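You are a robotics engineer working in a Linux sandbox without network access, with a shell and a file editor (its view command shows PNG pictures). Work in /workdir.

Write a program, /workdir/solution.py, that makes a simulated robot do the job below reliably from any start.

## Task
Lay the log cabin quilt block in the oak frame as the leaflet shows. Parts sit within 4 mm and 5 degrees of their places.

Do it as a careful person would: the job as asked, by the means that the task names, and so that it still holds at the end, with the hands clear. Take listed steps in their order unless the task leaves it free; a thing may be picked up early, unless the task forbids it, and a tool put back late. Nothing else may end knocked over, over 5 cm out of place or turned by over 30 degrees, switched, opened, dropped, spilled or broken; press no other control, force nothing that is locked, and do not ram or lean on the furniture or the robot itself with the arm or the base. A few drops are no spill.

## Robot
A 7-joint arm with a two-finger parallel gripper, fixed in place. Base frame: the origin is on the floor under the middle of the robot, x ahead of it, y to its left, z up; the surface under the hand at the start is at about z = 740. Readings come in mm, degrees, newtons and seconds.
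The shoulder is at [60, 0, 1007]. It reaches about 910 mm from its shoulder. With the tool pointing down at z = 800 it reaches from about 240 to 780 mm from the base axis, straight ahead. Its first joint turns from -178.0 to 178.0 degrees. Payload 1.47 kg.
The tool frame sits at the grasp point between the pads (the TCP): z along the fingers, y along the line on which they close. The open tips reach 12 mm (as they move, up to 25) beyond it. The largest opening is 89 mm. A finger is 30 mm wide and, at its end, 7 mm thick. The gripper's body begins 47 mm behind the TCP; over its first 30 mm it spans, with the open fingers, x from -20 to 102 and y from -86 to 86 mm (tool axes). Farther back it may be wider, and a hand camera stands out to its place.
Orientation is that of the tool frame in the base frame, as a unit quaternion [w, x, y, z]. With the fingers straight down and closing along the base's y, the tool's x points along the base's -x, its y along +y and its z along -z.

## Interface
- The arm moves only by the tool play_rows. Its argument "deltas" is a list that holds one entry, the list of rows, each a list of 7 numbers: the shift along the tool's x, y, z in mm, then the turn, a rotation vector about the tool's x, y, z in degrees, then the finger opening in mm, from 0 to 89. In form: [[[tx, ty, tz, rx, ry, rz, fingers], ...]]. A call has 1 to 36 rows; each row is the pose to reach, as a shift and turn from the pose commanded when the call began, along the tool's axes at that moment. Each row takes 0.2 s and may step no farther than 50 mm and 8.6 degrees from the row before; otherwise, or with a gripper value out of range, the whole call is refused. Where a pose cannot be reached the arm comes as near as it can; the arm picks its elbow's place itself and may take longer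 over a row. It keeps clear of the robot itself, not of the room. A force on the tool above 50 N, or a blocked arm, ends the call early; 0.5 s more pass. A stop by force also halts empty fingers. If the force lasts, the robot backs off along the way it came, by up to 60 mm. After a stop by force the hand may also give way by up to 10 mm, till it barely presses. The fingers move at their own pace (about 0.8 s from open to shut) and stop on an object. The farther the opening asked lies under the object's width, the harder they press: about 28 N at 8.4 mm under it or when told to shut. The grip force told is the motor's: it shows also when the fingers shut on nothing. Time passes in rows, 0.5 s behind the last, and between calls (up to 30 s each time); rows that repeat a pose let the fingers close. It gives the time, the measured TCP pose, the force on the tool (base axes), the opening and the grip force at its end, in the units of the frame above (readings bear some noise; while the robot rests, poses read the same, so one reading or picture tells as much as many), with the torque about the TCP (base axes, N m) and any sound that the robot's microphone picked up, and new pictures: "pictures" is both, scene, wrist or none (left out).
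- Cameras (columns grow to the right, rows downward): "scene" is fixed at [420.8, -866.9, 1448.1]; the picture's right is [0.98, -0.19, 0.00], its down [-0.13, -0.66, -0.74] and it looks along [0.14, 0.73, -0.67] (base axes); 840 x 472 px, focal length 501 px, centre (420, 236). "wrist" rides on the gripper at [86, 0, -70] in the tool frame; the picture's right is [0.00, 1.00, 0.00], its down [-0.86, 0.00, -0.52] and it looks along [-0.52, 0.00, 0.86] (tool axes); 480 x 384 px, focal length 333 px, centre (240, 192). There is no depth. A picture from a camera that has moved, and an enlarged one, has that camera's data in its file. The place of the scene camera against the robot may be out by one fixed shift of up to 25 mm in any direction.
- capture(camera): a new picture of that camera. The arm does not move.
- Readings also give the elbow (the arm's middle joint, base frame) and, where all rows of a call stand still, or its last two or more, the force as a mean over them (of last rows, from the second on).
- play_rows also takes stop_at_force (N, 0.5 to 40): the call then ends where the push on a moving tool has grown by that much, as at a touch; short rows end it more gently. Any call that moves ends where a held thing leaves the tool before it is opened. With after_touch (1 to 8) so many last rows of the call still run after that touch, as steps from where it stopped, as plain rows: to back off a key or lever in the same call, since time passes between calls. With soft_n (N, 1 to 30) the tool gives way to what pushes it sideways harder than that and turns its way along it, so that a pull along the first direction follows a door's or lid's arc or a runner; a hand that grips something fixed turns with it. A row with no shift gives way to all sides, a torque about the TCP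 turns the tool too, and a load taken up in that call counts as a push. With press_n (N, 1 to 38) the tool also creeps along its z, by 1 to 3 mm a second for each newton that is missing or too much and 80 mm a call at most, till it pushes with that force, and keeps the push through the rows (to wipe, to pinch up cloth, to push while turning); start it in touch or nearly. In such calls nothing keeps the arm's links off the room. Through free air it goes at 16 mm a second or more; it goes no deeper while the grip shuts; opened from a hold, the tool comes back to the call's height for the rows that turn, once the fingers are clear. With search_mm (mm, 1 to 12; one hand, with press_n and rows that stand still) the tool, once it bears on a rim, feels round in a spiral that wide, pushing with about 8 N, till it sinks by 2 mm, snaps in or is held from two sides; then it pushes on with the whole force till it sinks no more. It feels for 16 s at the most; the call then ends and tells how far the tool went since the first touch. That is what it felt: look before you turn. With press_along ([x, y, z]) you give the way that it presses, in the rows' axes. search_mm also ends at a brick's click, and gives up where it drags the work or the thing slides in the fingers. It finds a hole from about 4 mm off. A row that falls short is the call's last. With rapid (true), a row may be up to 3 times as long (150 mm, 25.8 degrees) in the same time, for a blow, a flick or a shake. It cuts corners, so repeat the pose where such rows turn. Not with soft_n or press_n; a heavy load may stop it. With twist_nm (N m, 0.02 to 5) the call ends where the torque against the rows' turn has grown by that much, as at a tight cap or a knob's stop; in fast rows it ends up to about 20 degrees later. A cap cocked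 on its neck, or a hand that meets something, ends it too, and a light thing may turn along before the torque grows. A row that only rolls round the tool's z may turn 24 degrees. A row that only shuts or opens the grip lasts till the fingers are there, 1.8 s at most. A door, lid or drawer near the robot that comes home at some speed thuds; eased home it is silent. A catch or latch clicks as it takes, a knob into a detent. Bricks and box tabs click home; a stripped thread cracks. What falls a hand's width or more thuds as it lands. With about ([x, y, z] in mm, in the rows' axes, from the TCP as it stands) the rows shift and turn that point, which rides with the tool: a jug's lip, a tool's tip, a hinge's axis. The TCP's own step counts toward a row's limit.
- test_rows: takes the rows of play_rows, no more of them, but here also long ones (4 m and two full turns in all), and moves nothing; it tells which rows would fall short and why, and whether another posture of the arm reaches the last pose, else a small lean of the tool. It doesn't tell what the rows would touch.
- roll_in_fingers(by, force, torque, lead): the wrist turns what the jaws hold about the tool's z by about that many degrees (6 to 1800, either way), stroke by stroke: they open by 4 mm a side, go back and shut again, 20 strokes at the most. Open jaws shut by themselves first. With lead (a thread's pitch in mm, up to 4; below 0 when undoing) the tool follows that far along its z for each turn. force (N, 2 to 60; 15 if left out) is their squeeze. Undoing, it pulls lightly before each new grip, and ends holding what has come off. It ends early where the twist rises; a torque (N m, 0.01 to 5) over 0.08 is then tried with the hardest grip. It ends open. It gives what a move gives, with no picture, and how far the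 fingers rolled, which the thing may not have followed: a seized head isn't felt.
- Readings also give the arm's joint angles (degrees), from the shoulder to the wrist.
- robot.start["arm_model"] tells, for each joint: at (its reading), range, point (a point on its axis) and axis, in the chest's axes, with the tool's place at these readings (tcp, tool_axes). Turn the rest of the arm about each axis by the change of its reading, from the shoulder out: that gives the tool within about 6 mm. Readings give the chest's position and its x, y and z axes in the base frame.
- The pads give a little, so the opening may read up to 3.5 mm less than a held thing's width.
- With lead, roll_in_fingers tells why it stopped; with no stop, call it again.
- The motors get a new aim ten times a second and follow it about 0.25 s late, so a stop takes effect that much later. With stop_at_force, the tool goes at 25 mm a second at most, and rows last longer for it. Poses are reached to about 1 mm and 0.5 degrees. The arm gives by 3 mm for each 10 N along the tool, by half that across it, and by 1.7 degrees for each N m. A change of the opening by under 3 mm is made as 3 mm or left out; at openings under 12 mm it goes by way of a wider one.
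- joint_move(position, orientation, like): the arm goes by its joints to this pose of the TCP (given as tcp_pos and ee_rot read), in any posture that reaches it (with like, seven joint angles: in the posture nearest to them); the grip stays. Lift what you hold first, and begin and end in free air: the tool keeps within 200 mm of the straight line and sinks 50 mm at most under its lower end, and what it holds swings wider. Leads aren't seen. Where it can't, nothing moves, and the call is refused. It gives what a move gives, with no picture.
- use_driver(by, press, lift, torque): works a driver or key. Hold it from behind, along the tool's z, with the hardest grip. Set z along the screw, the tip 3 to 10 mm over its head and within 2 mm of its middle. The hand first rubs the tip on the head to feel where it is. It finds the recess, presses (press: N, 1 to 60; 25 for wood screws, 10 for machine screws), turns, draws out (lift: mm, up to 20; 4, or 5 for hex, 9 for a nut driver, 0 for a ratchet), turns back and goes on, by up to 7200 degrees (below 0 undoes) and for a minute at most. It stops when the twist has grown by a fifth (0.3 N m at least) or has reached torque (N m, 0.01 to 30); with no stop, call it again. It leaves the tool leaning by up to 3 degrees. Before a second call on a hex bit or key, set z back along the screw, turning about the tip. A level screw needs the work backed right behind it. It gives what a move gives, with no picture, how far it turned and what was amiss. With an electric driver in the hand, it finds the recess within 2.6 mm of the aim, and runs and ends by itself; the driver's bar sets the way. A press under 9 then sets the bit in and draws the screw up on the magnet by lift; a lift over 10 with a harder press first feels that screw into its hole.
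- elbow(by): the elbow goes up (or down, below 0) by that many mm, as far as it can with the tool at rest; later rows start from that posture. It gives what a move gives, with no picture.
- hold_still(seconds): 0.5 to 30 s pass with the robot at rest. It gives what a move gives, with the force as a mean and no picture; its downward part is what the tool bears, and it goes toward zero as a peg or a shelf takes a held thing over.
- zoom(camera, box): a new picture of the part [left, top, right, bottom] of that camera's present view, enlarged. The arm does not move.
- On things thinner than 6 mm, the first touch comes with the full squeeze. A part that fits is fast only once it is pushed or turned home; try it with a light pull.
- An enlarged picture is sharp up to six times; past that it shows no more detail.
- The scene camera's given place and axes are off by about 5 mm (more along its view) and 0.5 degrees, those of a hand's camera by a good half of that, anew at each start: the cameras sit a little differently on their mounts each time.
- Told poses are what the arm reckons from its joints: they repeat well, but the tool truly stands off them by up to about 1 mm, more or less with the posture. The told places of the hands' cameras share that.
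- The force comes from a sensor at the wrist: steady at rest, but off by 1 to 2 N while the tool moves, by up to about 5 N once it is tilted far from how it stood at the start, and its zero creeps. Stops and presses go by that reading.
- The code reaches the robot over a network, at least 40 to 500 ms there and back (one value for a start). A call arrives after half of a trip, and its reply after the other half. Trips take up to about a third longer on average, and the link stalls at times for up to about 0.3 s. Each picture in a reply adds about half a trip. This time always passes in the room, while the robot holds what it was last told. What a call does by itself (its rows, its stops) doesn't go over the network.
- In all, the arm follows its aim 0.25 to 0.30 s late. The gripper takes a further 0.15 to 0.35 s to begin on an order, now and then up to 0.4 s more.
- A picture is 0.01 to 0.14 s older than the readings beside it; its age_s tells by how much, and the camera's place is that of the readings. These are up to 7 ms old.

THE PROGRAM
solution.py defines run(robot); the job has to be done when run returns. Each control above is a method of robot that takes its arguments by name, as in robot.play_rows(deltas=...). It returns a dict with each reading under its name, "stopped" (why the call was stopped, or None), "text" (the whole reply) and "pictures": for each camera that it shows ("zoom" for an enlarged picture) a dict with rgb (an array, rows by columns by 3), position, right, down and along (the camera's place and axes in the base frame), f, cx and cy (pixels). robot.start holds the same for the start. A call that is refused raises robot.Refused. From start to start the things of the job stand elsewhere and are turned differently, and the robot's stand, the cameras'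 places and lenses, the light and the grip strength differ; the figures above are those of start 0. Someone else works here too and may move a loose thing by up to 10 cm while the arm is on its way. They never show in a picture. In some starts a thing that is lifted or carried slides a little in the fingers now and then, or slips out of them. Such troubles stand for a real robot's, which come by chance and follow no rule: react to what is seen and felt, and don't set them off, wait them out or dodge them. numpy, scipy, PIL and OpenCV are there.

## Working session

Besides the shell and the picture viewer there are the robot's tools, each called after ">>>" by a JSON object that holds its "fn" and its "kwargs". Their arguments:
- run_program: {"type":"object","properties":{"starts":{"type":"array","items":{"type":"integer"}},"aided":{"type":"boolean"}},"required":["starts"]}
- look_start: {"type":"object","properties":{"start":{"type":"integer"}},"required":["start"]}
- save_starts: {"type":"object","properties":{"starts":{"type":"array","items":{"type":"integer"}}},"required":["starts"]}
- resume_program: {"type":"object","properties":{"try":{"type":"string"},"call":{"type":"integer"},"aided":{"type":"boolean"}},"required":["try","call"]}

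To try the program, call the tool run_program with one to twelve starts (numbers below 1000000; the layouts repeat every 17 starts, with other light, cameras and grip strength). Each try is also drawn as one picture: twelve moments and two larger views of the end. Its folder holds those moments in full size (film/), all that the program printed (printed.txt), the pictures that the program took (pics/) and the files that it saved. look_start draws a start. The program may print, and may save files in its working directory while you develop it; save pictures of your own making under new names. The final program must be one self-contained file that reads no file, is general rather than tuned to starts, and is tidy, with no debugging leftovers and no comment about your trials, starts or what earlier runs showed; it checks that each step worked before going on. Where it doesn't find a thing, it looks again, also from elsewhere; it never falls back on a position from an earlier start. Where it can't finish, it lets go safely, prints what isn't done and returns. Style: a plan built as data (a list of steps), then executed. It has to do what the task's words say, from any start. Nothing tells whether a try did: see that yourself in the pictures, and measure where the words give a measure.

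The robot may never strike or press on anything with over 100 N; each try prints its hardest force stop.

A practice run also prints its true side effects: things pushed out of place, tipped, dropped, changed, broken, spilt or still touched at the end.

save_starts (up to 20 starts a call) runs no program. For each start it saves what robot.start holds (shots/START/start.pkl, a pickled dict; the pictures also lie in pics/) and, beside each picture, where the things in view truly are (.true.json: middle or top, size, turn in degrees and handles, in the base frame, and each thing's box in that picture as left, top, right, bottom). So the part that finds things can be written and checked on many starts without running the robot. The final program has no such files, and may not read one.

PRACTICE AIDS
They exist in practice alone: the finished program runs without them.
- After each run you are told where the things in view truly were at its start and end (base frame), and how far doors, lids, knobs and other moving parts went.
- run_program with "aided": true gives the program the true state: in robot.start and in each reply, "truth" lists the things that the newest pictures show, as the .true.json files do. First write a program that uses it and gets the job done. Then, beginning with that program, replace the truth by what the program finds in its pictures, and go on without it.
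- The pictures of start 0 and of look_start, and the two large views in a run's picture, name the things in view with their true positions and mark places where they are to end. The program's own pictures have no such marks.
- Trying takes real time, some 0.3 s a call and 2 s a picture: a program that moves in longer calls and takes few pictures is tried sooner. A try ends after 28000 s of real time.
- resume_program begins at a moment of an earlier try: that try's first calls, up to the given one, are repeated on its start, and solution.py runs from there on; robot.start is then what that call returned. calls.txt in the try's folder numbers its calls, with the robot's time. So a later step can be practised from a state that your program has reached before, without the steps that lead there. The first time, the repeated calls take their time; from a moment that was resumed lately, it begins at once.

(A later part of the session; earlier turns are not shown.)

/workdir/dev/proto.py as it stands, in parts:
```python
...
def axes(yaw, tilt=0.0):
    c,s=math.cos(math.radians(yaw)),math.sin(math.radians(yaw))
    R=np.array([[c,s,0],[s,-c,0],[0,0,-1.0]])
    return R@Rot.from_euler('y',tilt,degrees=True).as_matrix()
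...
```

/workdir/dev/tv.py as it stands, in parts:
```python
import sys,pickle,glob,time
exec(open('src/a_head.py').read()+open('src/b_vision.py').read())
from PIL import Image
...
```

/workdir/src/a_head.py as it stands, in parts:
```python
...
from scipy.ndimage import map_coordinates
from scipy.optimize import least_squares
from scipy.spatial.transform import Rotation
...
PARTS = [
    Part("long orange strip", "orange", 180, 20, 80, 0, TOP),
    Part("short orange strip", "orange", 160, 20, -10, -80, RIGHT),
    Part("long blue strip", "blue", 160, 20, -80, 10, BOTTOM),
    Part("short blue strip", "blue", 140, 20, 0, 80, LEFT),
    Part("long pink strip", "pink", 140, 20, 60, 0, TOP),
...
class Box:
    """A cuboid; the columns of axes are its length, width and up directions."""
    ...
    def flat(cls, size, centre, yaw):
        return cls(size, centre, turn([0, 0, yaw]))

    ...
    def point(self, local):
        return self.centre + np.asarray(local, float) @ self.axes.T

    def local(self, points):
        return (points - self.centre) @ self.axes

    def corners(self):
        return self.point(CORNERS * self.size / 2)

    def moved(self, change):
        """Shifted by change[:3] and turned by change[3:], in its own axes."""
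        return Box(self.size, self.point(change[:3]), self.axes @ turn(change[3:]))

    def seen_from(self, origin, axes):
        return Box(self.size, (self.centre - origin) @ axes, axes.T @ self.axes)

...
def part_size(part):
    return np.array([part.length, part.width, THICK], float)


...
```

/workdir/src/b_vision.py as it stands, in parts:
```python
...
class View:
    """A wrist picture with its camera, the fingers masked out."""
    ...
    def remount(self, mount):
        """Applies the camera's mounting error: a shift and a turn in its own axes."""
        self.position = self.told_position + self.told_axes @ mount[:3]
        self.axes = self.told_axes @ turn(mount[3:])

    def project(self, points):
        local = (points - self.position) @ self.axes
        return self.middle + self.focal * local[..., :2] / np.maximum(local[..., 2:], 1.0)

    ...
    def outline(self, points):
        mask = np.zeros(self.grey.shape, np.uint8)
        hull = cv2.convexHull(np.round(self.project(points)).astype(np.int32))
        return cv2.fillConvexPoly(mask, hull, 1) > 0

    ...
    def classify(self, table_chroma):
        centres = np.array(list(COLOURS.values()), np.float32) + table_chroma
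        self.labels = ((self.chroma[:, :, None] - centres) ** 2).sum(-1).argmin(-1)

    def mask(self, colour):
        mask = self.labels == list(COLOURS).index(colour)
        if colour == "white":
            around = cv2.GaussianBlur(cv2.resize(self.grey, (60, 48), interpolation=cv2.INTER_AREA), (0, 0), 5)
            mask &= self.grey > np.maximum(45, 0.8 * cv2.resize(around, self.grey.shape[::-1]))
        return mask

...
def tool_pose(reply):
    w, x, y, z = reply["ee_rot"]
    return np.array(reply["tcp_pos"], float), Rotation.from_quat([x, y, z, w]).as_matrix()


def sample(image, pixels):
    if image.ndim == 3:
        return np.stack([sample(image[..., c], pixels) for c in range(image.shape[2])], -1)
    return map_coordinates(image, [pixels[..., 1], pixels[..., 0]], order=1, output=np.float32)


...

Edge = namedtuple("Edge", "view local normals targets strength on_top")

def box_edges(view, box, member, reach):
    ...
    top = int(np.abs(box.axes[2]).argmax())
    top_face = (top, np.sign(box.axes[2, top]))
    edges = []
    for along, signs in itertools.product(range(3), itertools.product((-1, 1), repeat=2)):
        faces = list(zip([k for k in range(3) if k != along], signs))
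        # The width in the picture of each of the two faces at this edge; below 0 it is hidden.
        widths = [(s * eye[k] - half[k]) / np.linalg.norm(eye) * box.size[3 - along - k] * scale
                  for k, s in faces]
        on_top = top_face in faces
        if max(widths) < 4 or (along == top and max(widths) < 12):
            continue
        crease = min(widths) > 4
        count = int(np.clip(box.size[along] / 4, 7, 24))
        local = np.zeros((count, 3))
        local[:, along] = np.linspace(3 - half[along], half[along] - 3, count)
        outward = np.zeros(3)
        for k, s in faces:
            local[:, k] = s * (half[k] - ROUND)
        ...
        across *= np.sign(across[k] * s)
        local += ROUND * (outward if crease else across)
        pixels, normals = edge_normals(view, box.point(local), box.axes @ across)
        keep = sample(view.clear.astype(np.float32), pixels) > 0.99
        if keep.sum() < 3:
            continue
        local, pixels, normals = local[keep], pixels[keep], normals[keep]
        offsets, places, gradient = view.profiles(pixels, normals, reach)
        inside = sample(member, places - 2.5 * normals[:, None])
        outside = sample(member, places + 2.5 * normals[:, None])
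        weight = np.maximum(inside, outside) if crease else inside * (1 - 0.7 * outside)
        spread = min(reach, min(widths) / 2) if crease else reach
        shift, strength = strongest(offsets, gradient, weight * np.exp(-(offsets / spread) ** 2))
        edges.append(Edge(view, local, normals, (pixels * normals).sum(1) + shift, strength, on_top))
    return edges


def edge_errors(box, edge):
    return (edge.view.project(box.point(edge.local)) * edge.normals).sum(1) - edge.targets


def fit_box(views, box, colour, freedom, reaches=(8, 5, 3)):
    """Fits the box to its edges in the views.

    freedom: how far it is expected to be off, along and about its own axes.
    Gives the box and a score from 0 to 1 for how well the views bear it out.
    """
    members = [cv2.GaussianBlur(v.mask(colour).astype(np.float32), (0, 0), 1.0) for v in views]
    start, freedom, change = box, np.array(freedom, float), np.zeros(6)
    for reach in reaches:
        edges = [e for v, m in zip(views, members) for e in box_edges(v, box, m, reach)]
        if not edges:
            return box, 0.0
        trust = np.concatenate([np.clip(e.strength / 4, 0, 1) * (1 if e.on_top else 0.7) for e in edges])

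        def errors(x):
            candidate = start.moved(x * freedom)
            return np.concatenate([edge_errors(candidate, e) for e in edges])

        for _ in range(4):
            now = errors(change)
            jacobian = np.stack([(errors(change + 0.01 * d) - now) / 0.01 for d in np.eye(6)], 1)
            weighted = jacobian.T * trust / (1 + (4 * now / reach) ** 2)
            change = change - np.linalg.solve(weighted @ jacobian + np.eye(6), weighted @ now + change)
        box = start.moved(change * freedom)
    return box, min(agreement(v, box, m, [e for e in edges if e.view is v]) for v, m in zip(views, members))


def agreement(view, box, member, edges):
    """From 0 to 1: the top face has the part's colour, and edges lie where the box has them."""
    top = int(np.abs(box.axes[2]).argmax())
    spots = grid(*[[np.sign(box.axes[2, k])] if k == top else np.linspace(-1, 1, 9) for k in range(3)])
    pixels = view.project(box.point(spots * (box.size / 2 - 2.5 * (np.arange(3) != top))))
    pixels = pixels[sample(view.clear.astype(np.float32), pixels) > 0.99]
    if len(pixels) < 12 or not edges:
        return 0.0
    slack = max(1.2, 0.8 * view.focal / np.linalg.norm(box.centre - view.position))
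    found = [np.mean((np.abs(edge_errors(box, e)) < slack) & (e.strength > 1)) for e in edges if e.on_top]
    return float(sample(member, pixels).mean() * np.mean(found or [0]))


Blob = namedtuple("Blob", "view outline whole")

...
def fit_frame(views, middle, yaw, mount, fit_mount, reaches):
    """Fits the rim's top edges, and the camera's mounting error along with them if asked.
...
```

```bash
cd /workdir && python3 - <<'E'
s=open('src/b_vision.py').read()
s=s.replace('''    pixels = view.project(box.point(spots * (box.size / 2 - 2.5 * (np.arange(3) != top))))
''','''    scale = view.focal / np.linalg.norm(box.centre - view.position)
    pixels = view.project(box.point(spots * (box.size / 2 - (1 + 3 / scale) * (np.arange(3) != top))))
''')
s=s.replace('''    slack = max(1.2, 0.8 * view.focal / np.linalg.norm(box.centre - view.position))
    found = [np.mean((np.abs(edge_errors(box, e)) < slack) & (e.strength > 1)) for e in edges if e.on_top]
    return float(sample(member, pixels).mean() * np.mean(found or [0]))
''','''    found = {}
    for edge in edges:
        share = np.mean((np.abs(edge_errors(box, edge)) < 1.2 + 0.4 * scale) & (edge.strength > 1))
        for face in edge.faces:
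            if face[0] != top:
                found[face] = max(share, found.get(face, 0))
    shares = list(found.values()) or [0]
    return float(sample(member, pixels).mean() * (min(shares) + np.mean(shares)) / 2)
''')
s=s.replace('"view local normals targets strength on_top"','"view faces local normals targets strength"')
s=s.replace("edges.append(Edge(view, local, normals, (pixels * normals).sum(1) + shift, strength, on_top))","strength *= 1.0 if top_face in faces else 0.5\n        edges.append(Edge(view, faces, local, normals, (pixels * normals).sum(1) + shift, strength))")
s=s.replace("        on_top = top_face in faces\n","")
s=s.replace("np.clip(e.strength / 4, 0, 1) * (1 if e.on_top else 0.7)","np.clip(e.strength / 6, 0, 1)")
s=s.replace("places - 2.5 * normals","places - 3 * normals").replace("places + 2.5 * normals","places + 3 * normals")
open('src/b_vision.py','w').write(s)
E
python3 dev/tv.py | grep -v leaflet | grep -v 006_
cat > dev/th.py <<'E'
exec(open('dev/tv.py').read().split("if __name__")[0])
def draw(v,boxes,sc=2):
    im=cv2.resize(v.image.astype('u1'),None,fx=sc,fy=sc,interpolation=cv2.INTER_CUBIC)
    im=(255*(im/255)**0.7).astype('u1')
    im[cv2.resize(v.clear.astype('u1'),None,fx=sc,fy=sc)==0]//=2
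    for b,col in boxes:
        P=(v.project(b.corners())+.5)*sc-.5
        for i in range(8):
            for j in (1,2,4):
                if i&j==0: cv2.line(im,tuple((P[i]*16).astype(int).tolist()),tuple((P[i|j]*16).astype(int).tolist()),col,1,cv2.LINE_AA,4)
    return im
if __name__=='__main__':
  L=pickle.load(open('runs/005_start0/log.pkl','rb'))
  V={i:View(l,np.zeros(6)) for i,l in enumerate(L[:63]) if 'wrist' in l['pictures']}
  ref=np.median(np.concatenate([V[i].chroma[V[i].clear] for i in (1,2,3)]),0)
  for v in V.values(): v.classify(ref)
  c2,yaw2,m,q=fit_frame([V[i] for i in (1,4,5,6,7)],[630,-100,760],0,np.zeros(6),True,(12,7,4,2.5,2)); print(c2,yaw2,m,q)
  for v in V.values(): v.remount(m)
  ims=[]
  for i,l in enumerate(L[:63]):
    w=l['tag'].split(' ',1)
    if w[0] not in('held','hover','near'): continue
    p=[p for p in PARTS if p.name==w[1]][0]; t=[t for t in l['truth'] if t['name']==p.name]
    if not t: continue
    t=t[0]; g=Box.flat(part_size(p),t['centre'],t['yaw']); t0=time.time()
    tp,R=tool_pose(l)
    if g.axes[:,0]@R[:,0]<0: g=g.moved([0,0,0,0,0,180])
    b,s=fit_box([V[i]],g.moved([2,0,1,0,1,0]),p.colour,(5,5,0,0,0,5) if w[0]=='near' else (8,1,4,0.5,6,1),(12,7,4,3))
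    print(i,l['tag'][:18],round(s,2),g.local(b.centre).round(1),Rotation.from_matrix(g.axes.T@b.axes).as_rotvec(degrees=True).round(1),b.seen_from(tp,R).centre.round(1),round(time.time()-t0,2))
    if i in (12,22,28,34,44,60): ims.append(draw(V[i],[(b,(0,255,0))],1.3))
  Image.fromarray(np.vstack([np.hstack(ims[:3]),np.hstack(ims[3:])])).save('/tmp/a.png')
E
python3 dev/th.py
```

```text
    1.00/1/1 1.00/3/1 1.00/1/0 0.97/1/0 1.00/2/0 1.00/2/0 1.00/2/0 0.69/1/0 1.00/1/0 1.00/0/0 1.00/2/0 1.00/1/1 1.00/2/0 1.00/1/1 1.00/1/0
    1.00/1/0 1.00/3/0 1.00/3/1 0.97/3/0[0.25] 1.00/2/0 1.00/3/0 1.00/5/0 0.97/4/0 1.00/1/1 1.00/1/0 1.00/3/1 1.00/4/0[0.37] 1.00/2/1 1.00/1/1 1.00/3/1
    1.00/2/0 1.00/1/0 0.99/2/0 1.00/2/0[0.25] 1.00/2/0 1.00/1/0 1.00/3/0 0.38/2/0[0.36] 1.00/2/1 1.00/2/0 1.00/3/0 1.00/2/0 1.00/1/1 1.00/1/1 0.94/1/1
    1.00/1/0 1.00/2/0 1.00/0/0 1.00/1/1 1.00/2/0 1.00/2/0 0.91/0/0 0.90/1/0 1.00/0/0 1.00/1/0 1.00/1/0 1.00/1/0 1.00/2/0 1.00/1/0 0.56/2/1
    1.00/1/1 1.00/2/0[0.5] 0.99/3/0 1.00/3/0[0.27] 1.00/3/1 1.00/1/1 1.00/3/1 1.00/2/0 1.00/2/1 1.00/3/0[0.21] 1.00/2/0 1.00/2/1[0.37, 0.25] 1.00/1/0 1.00/2/0 0.34/3/1
    1.00/1/0 1.00/1/0 1.00/1/0 1.00/2/1 1.00/1/0 1.00/1/0 1.00/2/0 0.91/1/1 1.00/2/0 1.00/1/0 1.00/1/1 0.00/4/0 1.00/1/0 1.00/0/0 1.00/2/0
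    1.00/2/0 1.00/2/0 1.00/1/1 1.00/3/0 1.00/2/0 1.00/1/1 1.00/2/0 0.97/3/1 1.00/1/0 1.00/1/0 1.00/2/0 1.00/1/1 1.00/1/0 1.00/2/1 0.40/4/1
    1.00/2/0 1.00/2/0 1.00/2/0 0.36/1/0 1.00/1/0 1.00/2/0 1.00/2/0 0.88/1/1 1.00/2/0 1.00/2/0 1.00/2/0 1.00/2/1 1.00/2/0[0.24] 1.00/2/0 1.00/2/0
    1.00/1/0 1.00/1/0 1.00/1/0 1.00/1/1 1.00/0/0 1.00/1/0 1.00/2/0 0.59/3/2 1.00/1/0 1.00/1/0 1.00/1/0 1.00/1/0 1.00/0/0 1.00/1/1 1.00/2/0
    1.00/1/0 1.00/2/0 1.00/1/0 1.00/2/1 1.00/1/0 1.00/2/1 1.00/1/0 0.40/1/2 1.00/2/0 1.00/1/0 1.00/1/0 1.00/1/1 1.00/1/0 0.00/603/2 0.50/2/0
    1.00/1/1 1.00/1/0 1.00/1/0 1.00/3/0[0.25] 1.00/1/0 1.00/2/0 1.00/2/0 0.00/644/8 1.00/0/0 1.00/1/0 1.00/1/0 1.00/0/0 1.00/2/0[0.21] 1.00/1/0 0.87/4/0
    1.00/1/0 1.00/1/0 1.00/1/0 1.00/2/0[0.3] 1.00/2/0 1.00/1/0 1.00/1/1 0.94/1/1 1.00/1/0 1.00/1/0 1.00/2/0 1.00/1/0[0.37, 0.37] 1.00/1/0 1.00/0/0 1.00/1/1
[630.24023264 -99.45197048 760.        ] -0.06264106136111726 [ 2.59567145  1.62067187  0.79607372 -0.20523454 -0.12428412 -0.18674521] 0.9806201550387597
9 near long orange s 0.33 [-0.5  0.4  1. ] [0.  1.  0.1] [-21.   -1.1  92. ] 0.03
10 held long orange s 1.0 [2.1 0.7 0.2] [-0.   0.4 -0.1] [-18.3  -0.3  21.5] 0.02
11 held long orange s 0.97 [ 2.7 -0.2 -0.3] [0.  0.8 0.1] [-17.7   0.3  21.2] 0.02
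12 hover long orange  0.98 [ 2.  -0.8  0.3] [ 0.   1.3 -0.1] [-18.1   0.4  20.5] 0.02
15 near short orange  0.33 [-0.1  0.4  1. ] [0.  1.  0.3] [-10.1  -0.2  90.9] 0.03
16 held short orange  1.0 [ 2.   0.6 -0.7] [-0. -0. -0.] [-7.4 -0.2 21. ] 0.02
17 held short orange  1.0 [ 1.8 -0.  -1.2] [-0.  -0.5 -0.3] [-7.  -0.4 22.1] 0.02
18 hover short orange 1.0 [ 1.9  0.6 -0.6] [-0.  -0.3 -0.2] [-7.4 -0.3 22. ] 0.02
21 near long blue str 1.0 [ 1.1 -0.1  1. ] [-0.   1.  -0.6] [45.3 -0.6 97.8] 0.02
22 held long blue str 0.88 [-2.1 -0.1 -1.7] [-0.  -0.3 -0.3] [50.4  0.1 30.1] 0.02
23 held long blue str 0.97 [-2.   0.6 -1.1] [-0.  -0.5 -0.3] [49.9 -0.2 30. ] 0.02
25 near long blue str 0.31 [0.3 0.4 1. ] [0.  1.  0.1] [-9.8  0.3 80. ] 0.03
26 held long blue str 0.87 [ 4.9  0.6 -0.4] [ 0.  -7.9 -0.2] [-5.  -0.3  9.9] 0.02
27 held long blue str 0.85 [5.2 0.1 2.6] [ 0.1 -5.8 -0.4] [-4.9  0.2  7.5] 0.02
28 hover long blue st 0.87 [ 5.  -0.5  1. ] [ 0.  -6.8 -0.4] [-4.8  0.1  8.9] 0.02
31 near short blue st 0.34 [-0.1  0.8  1. ] [-0.   1.  -0.3] [ 0.5 -1.3 91. ] 0.03
32 held short blue st 1.0 [ 1.   0.1 -0.2] [-0.   0.9 -0.1] [ 2.4 -0.2 21.7] 0.02
33 held short blue st 0.96 [ 1.9  0.7 -0.5] [-0.   0.6 -0.2] [ 2.7 -0.4 21.9] 0.02
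34 hover short blue s 0.84 [1.3 0.2 1.4] [-0.   2.7  0.1] [ 2.5  0.2 20.3] 0.02
37 near long pink str 1.0 [1.5 0.7 1. ] [-0.   1.  -0.4] [33.2 -2.4 98.2] 0.02
38 held long pink str 1.0 [-1.   0.1 -2.9] [ 0.   1.6 -0. ] [41.7 -0.4 32.5] 0.02
39 held long pink str 1.0 [-2.3  0.5 -3.4] [ 0.   0.2 -0.1] [39.8 -0.5 32.9] 0.02
41 near long pink str 1.0 [1.2 0.3 1. ] [-0.   1.  -0.1] [ 1.4 -2.  91.1] 0.03
42 held long pink str 1.0 [ 2.  -0.  -1.9] [0.  0.9 0.2] [ 1.8  0.1 23. ] 0.02
43 held long pink str 0.95 [ 3.1 -0.7  0.1] [ 0.   1.  -0.3] [ 2.7  0.2 20.9] 0.02
44 hover long pink st 1.0 [ 3.  -0.3  0. ] [ 0.   0.9 -0.3] [ 2.6  0.5 21.1] 0.02
47 near short pink st 1.0 [ 1.6 -0.   1. ] [-0.   1.  -0.4] [ 0.8 -0.3 90.9] 0.03
48 held short pink st 1.0 [-0.2  0.8 -2. ] [-0.   0.9  0.1] [-0.2 -0.5 22. ] 0.03
49 held short pink st 1.0 [ 0.1  0.6 -0.4] [-0.   0.2 -0.3] [-0.3 -0.4 21. ] 0.03
50 hover short pink s 0.92 [3.  0.1 0.3] [ 0.   1.3 -0.2] [ 3.6 -0.5 20.3] 0.03
53 near long green st 1.0 [ 0.6 -0.2  1. ] [0.  1.  0.4] [ 13.9  -1.1 100.8] 0.03
54 held long green st 0.95 [-1.8  0.  -1.6] [-0.  -0.8  0. ] [31.1 -0.6 35.2] 0.02
55 held long green st 1.0 [-1.2 -0.  -1.2] [ 0.  -0.7  0.2] [31.4 -0.5 34.8] 0.02
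57 near long green st 0.34 [-0.3 -0.3  1. ] [-0.  1. -0.] [ 0.6 -1.5 91. ] 0.03
58 held long green st 0.9 [ 2.8  0.4 -0.3] [-0.   1.5 -0.2] [ 3.8 -0.7 20.7] 0.03
59 held long green st 0.96 [ 0.9 -0.8 -0.9] [-0.   0.5 -0.3] [ 1.2  0.4 21.3] 0.03
60 hover long green s 0.97 [ 0.7  0.2 -0.7] [ 0.   1.6 -0.5] [ 1.1  0.3 21.3] 0.02
```

View /tmp/a.png

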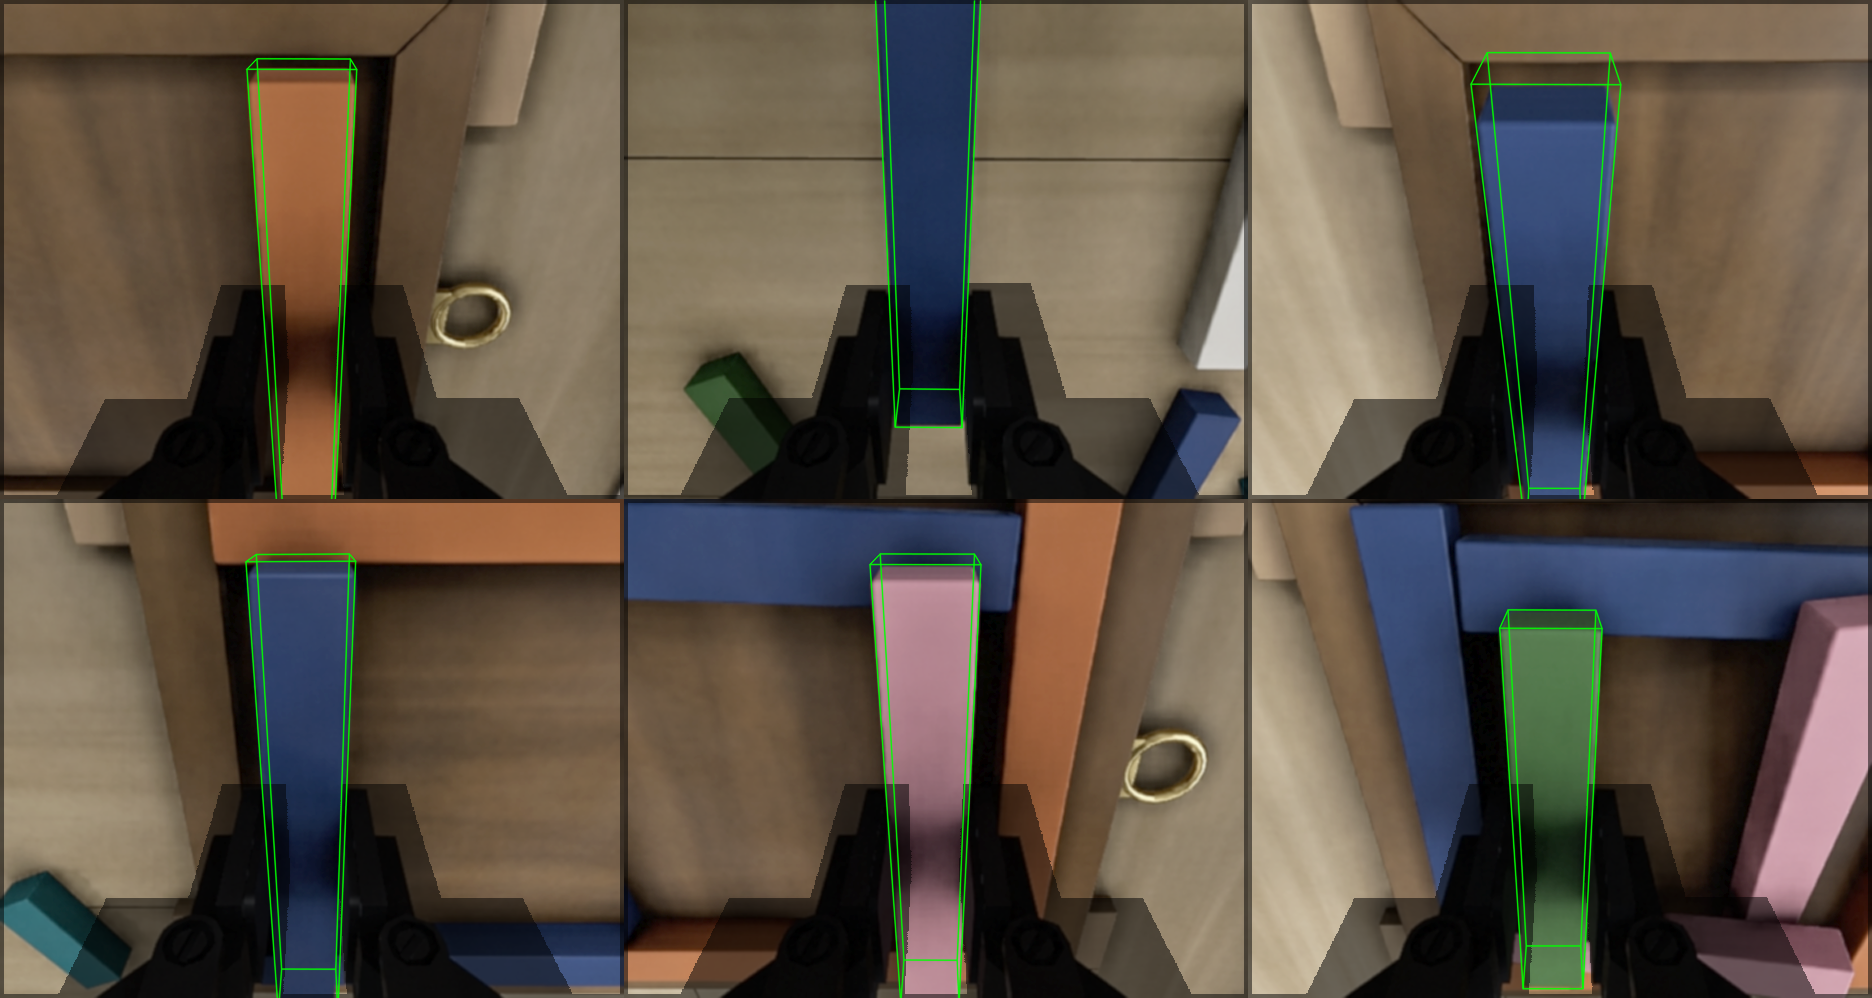

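```bash
cd /workdir && python3 - <<'E'
s=open('src/b_vision.py').read()
s=s.replace('''Blob = namedtuple(''','''def cover_box(views, box, colour, span):
    """The box, moved by at most span along and about its axes, that best covers its colour in the views."""
    span = np.array(span, float)
    free = span > 0
    gains = [(np.where(v.mask(colour), 1, -np.clip(v.grey / np.median(v.grey), 0.3, 1)) * v.clear)
             .astype(np.float32) for v in views]

    def candidate(x):
        change = np.zeros(6)
        change[free] = x
        return box.moved(change * span)

    def cost(x):
        corners, total = candidate(x).corners(), 0.0
        for view, gain in zip(views, gains):
            inside = view.outline(corners).view(np.uint8)
            total += cv2.mean(gain, inside)[0] * cv2.countNonZero(inside)
        return 60 * x @ x - total

    count = int(free.sum())
    result = differential_evolution(cost, [(-1, 1)] * count, x0=np.zeros(count), popsize=8,
                                    maxiter=12 * count, tol=0.002, polish=False, seed=1)
    return candidate(result.x)


Blob = namedtuple(''')
s=s.replace("return cv2.fillConvexPoly(mask, hull, 1) > 0","return cv2.fillConvexPoly(mask, hull, 1).view(bool)")
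open('src/b_vision.py','w').write(s)
s=open('src/a_head.py').read()
s=s.replace("import least_squares","import differential_evolution, least_squares")
open('src/a_head.py','w').write(s)
s=open('dev/th.py').read()
s=s.replace("    b,s=fit_box([V[i]],g.moved([2,0,1,0,1,0]),p.colour,(5,5,0,0,0,5) if w[0]=='near' else (8,1,4,0.5,6,1),(12,7,4,3))",
"""    if w[0]=='near': continue
    b0=cover_box([V[i]],g.moved([6,0,2,0,4,0]),p.colour,(25,0,14,0,25,0))
    b,s=fit_box([V[i]],b0,p.colour,(3,1,4,0.5,4,1),(6,4,3)); print('      ',g.local(b0.centre).round(1),Rotation.from_matrix(g.axes.T@b0.axes).as_rotvec(degrees=True).round(1),end=' ')""")
open('dev/th.py','w').write(s)
E
python3 dev/th.py
```

```text
[630.24023264 -99.45197048 760.        ] -0.06264106136111726 [ 2.59567145  1.62067187  0.79607372 -0.20523454 -0.12428412 -0.18674521] 0.9806201550387597
       [-0.5 -0.  -6.1] [-0.  -4.2 -0. ] 10 held long orange s 0.99 [-0.   0.4 -2.9] [-0.  -2.3  0.1] [-20.5  -0.   24.6] 0.12
       [0.7 0.  3.1] [0.  0.5 0. ] 11 held long orange s 0.98 [ 0.2 -0.2  0.6] [0.  1.3 0.1] [-20.2   0.3  20.3] 0.08
       [ 1.2  0.  10.9] [0.  3.1 0. ] 12 hover long orange  0.33 [ 0.9  0.2 10.4] [-0.   2.7 -0.3] [-19.2  -0.5  10.4] 0.11
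       [-1.2 -0.  -5.1] [ 0.  -0.6 -0. ] 16 held short orange  1.0 [-0.2  0.4 -2.7] [-0.  -1.9  0.1] [-9.5 -0.  23. ] 0.08
       [19.2  0.   2.7] [ 0.  -4.2  0. ] 17 held short orange  0.8 [19.4 -0.2 -1. ] [ 0.  -0.6 -0.3] [10.6 -0.3 21.9] 0.04
       [14.5  0.   2.1] [ 0. -6.  0.] 18 hover short orange 0.89 [14.7  0.5 -1.1] [-0.  -1.2 -0.1] [ 5.4 -0.2 22.5] 0.06
       [-0.6  0.  -6.8] [0.  3.6 0. ] 22 held long blue str 0.87 [-1.3 -0.1 -1.8] [-0.   0.3 -0.3] [51.2  0.1 30.3] 0.08
       [ 1.1  0.  -2.4] [0.  1.5 0. ] 23 held long blue str 0.97 [ 0.3  0.5 -0.6] [-0.   0.8 -0.2] [52.2 -0.2 29.9] 0.14
       [-0.7  0.  -3.6] [ 0.  -9.7  0. ] 26 held long blue str 1.0 [-0.2  0.4 -2.7] [-0.  -9.3 -0. ] [-10.1  -0.1  12.3] 0.11
       [-0.9 -0.   0.8] [ 0.  -3.8  0. ] 27 held long blue str 1.0 [0.5 0.  1.4] [ 0.1 -6.4 -0.3] [-9.5  0.2  8.7] 0.08
       [-0.2 -0.   1.4] [ 0.  -7.3  0. ] 28 hover long blue st 1.0 [-0.1 -0.4  0.5] [ 0.1 -6.6 -0.4] [-9.9  0.   9.4] 0.1
       [-1.9  0.  -4.1] [-0.   1.2 -0. ] 32 held short blue st 1.0 [-0.8  0.1 -0.5] [-0.   0.9 -0.1] [ 0.6 -0.2 22. ] 0.08
       [0.9 0.  4.2] [0.  0.9 0. ] 33 held short blue st 0.92 [0.2 0.7 0. ] [-0.   0.6 -0.2] [ 0.9 -0.5 21.4] 0.07
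       [-0.3  0.   2.8] [0.  1.5 0. ] 34 hover short blue s 0.9 [-0.1  0.3  0. ] [-0.   0.6  0. ] [ 1.   0.2 21.7] 0.09
       [ 0.4  0.  -2.4] [-0.   1.5 -0. ] 38 held long pink str 1.0 [-0.9  0.1 -2.9] [0.  1.7 0. ] [41.8 -0.4 32.6] 0.07
       [-0.4  0.  -1.2] [ 0. -1.  0.] 39 held long pink str 1.0 [-2.2  0.6 -3.5] [ 0.   0.3 -0.1] [39.9 -0.5 33. ] 0.12
       [-0.2  0.  -2.8] [ 0.  -0.8  0. ] 42 held long pink str 1.0 [-0.3 -0.1 -2.7] [-0.   0.2  0.2] [-0.5  0.2 23.8] 0.13
       [1.5 0.  5.9] [0.  1.8 0. ] 43 held long pink str 1.0 [ 0.9 -0.7  0.3] [ 0.   0.6 -0.3] [ 0.5  0.2 20.7] 0.09
       [1.8 0.  5. ] [ 0.  -3.4  0. ] 44 hover long pink st 0.38 [ 0.7 -0.6 -2.8] [-0.  -3.6  0. ] [ 0.3  0.8 23.9] 0.07
       [ 0.  -0.  -0.8] [ 0.  -0.8  0. ] 48 held short pink st 1.0 [-0.3  0.8 -2.2] [-0.  1.  0.] [-0.3 -0.5 22.2] 0.08
       [ 8.7  0.  15.8] [  0.  -16.3   0. ] 49 held short pink st 0.22 [ 9.1  0.5 16.5] [  0.  -16.8  -0.8] [ 8.8 -0.3  4.1] 0.11
       [ 6.6  0.  16. ] [  0.  -13.1   0. ] 50 hover short pink s 0.49 [ 6.8  0.6 16.9] [  0.  -12.7  -0.3] [ 7.4 -1.   3.8] 0.12
       [-5.3 -0.  -7.7] [-0.  -0.7  0. ] 54 held long green st 0.92 [-3.5  0.  -2.4] [ 0.  -2.2  0. ] [29.3 -0.6 35.5] 0.08
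       [-2.8  0.  -5.8] [0.  0.7 0. ] 55 held long green st 1.0 [-2.1 -0.1 -1.6] [ 0.  -1.6  0.3] [30.4 -0.5 35. ] 0.08
       [-2.1  0.  -3.6] [0.  1.6 0. ] 58 held long green st 0.98 [-0.9  0.3 -1.5] [ 0.   0.5 -0.1] [ 0.1 -0.7 21.9] 0.09
       [2.  0.  3.1] [ 0.  -3.9  0. ] 59 held long green st 0.96 [ 1.  -0.8 -0.8] [ 0.   0.4 -0.3] [ 1.2  0.4 21.2] 0.14
       [ 0.3  0.  -0.5] [0.  0.2 0. ] 60 hover long green s 0.97 [ 0.7  0.2 -0.7] [ 0.   1.6 -0.5] [ 1.1  0.3 21.3] 0.08
```

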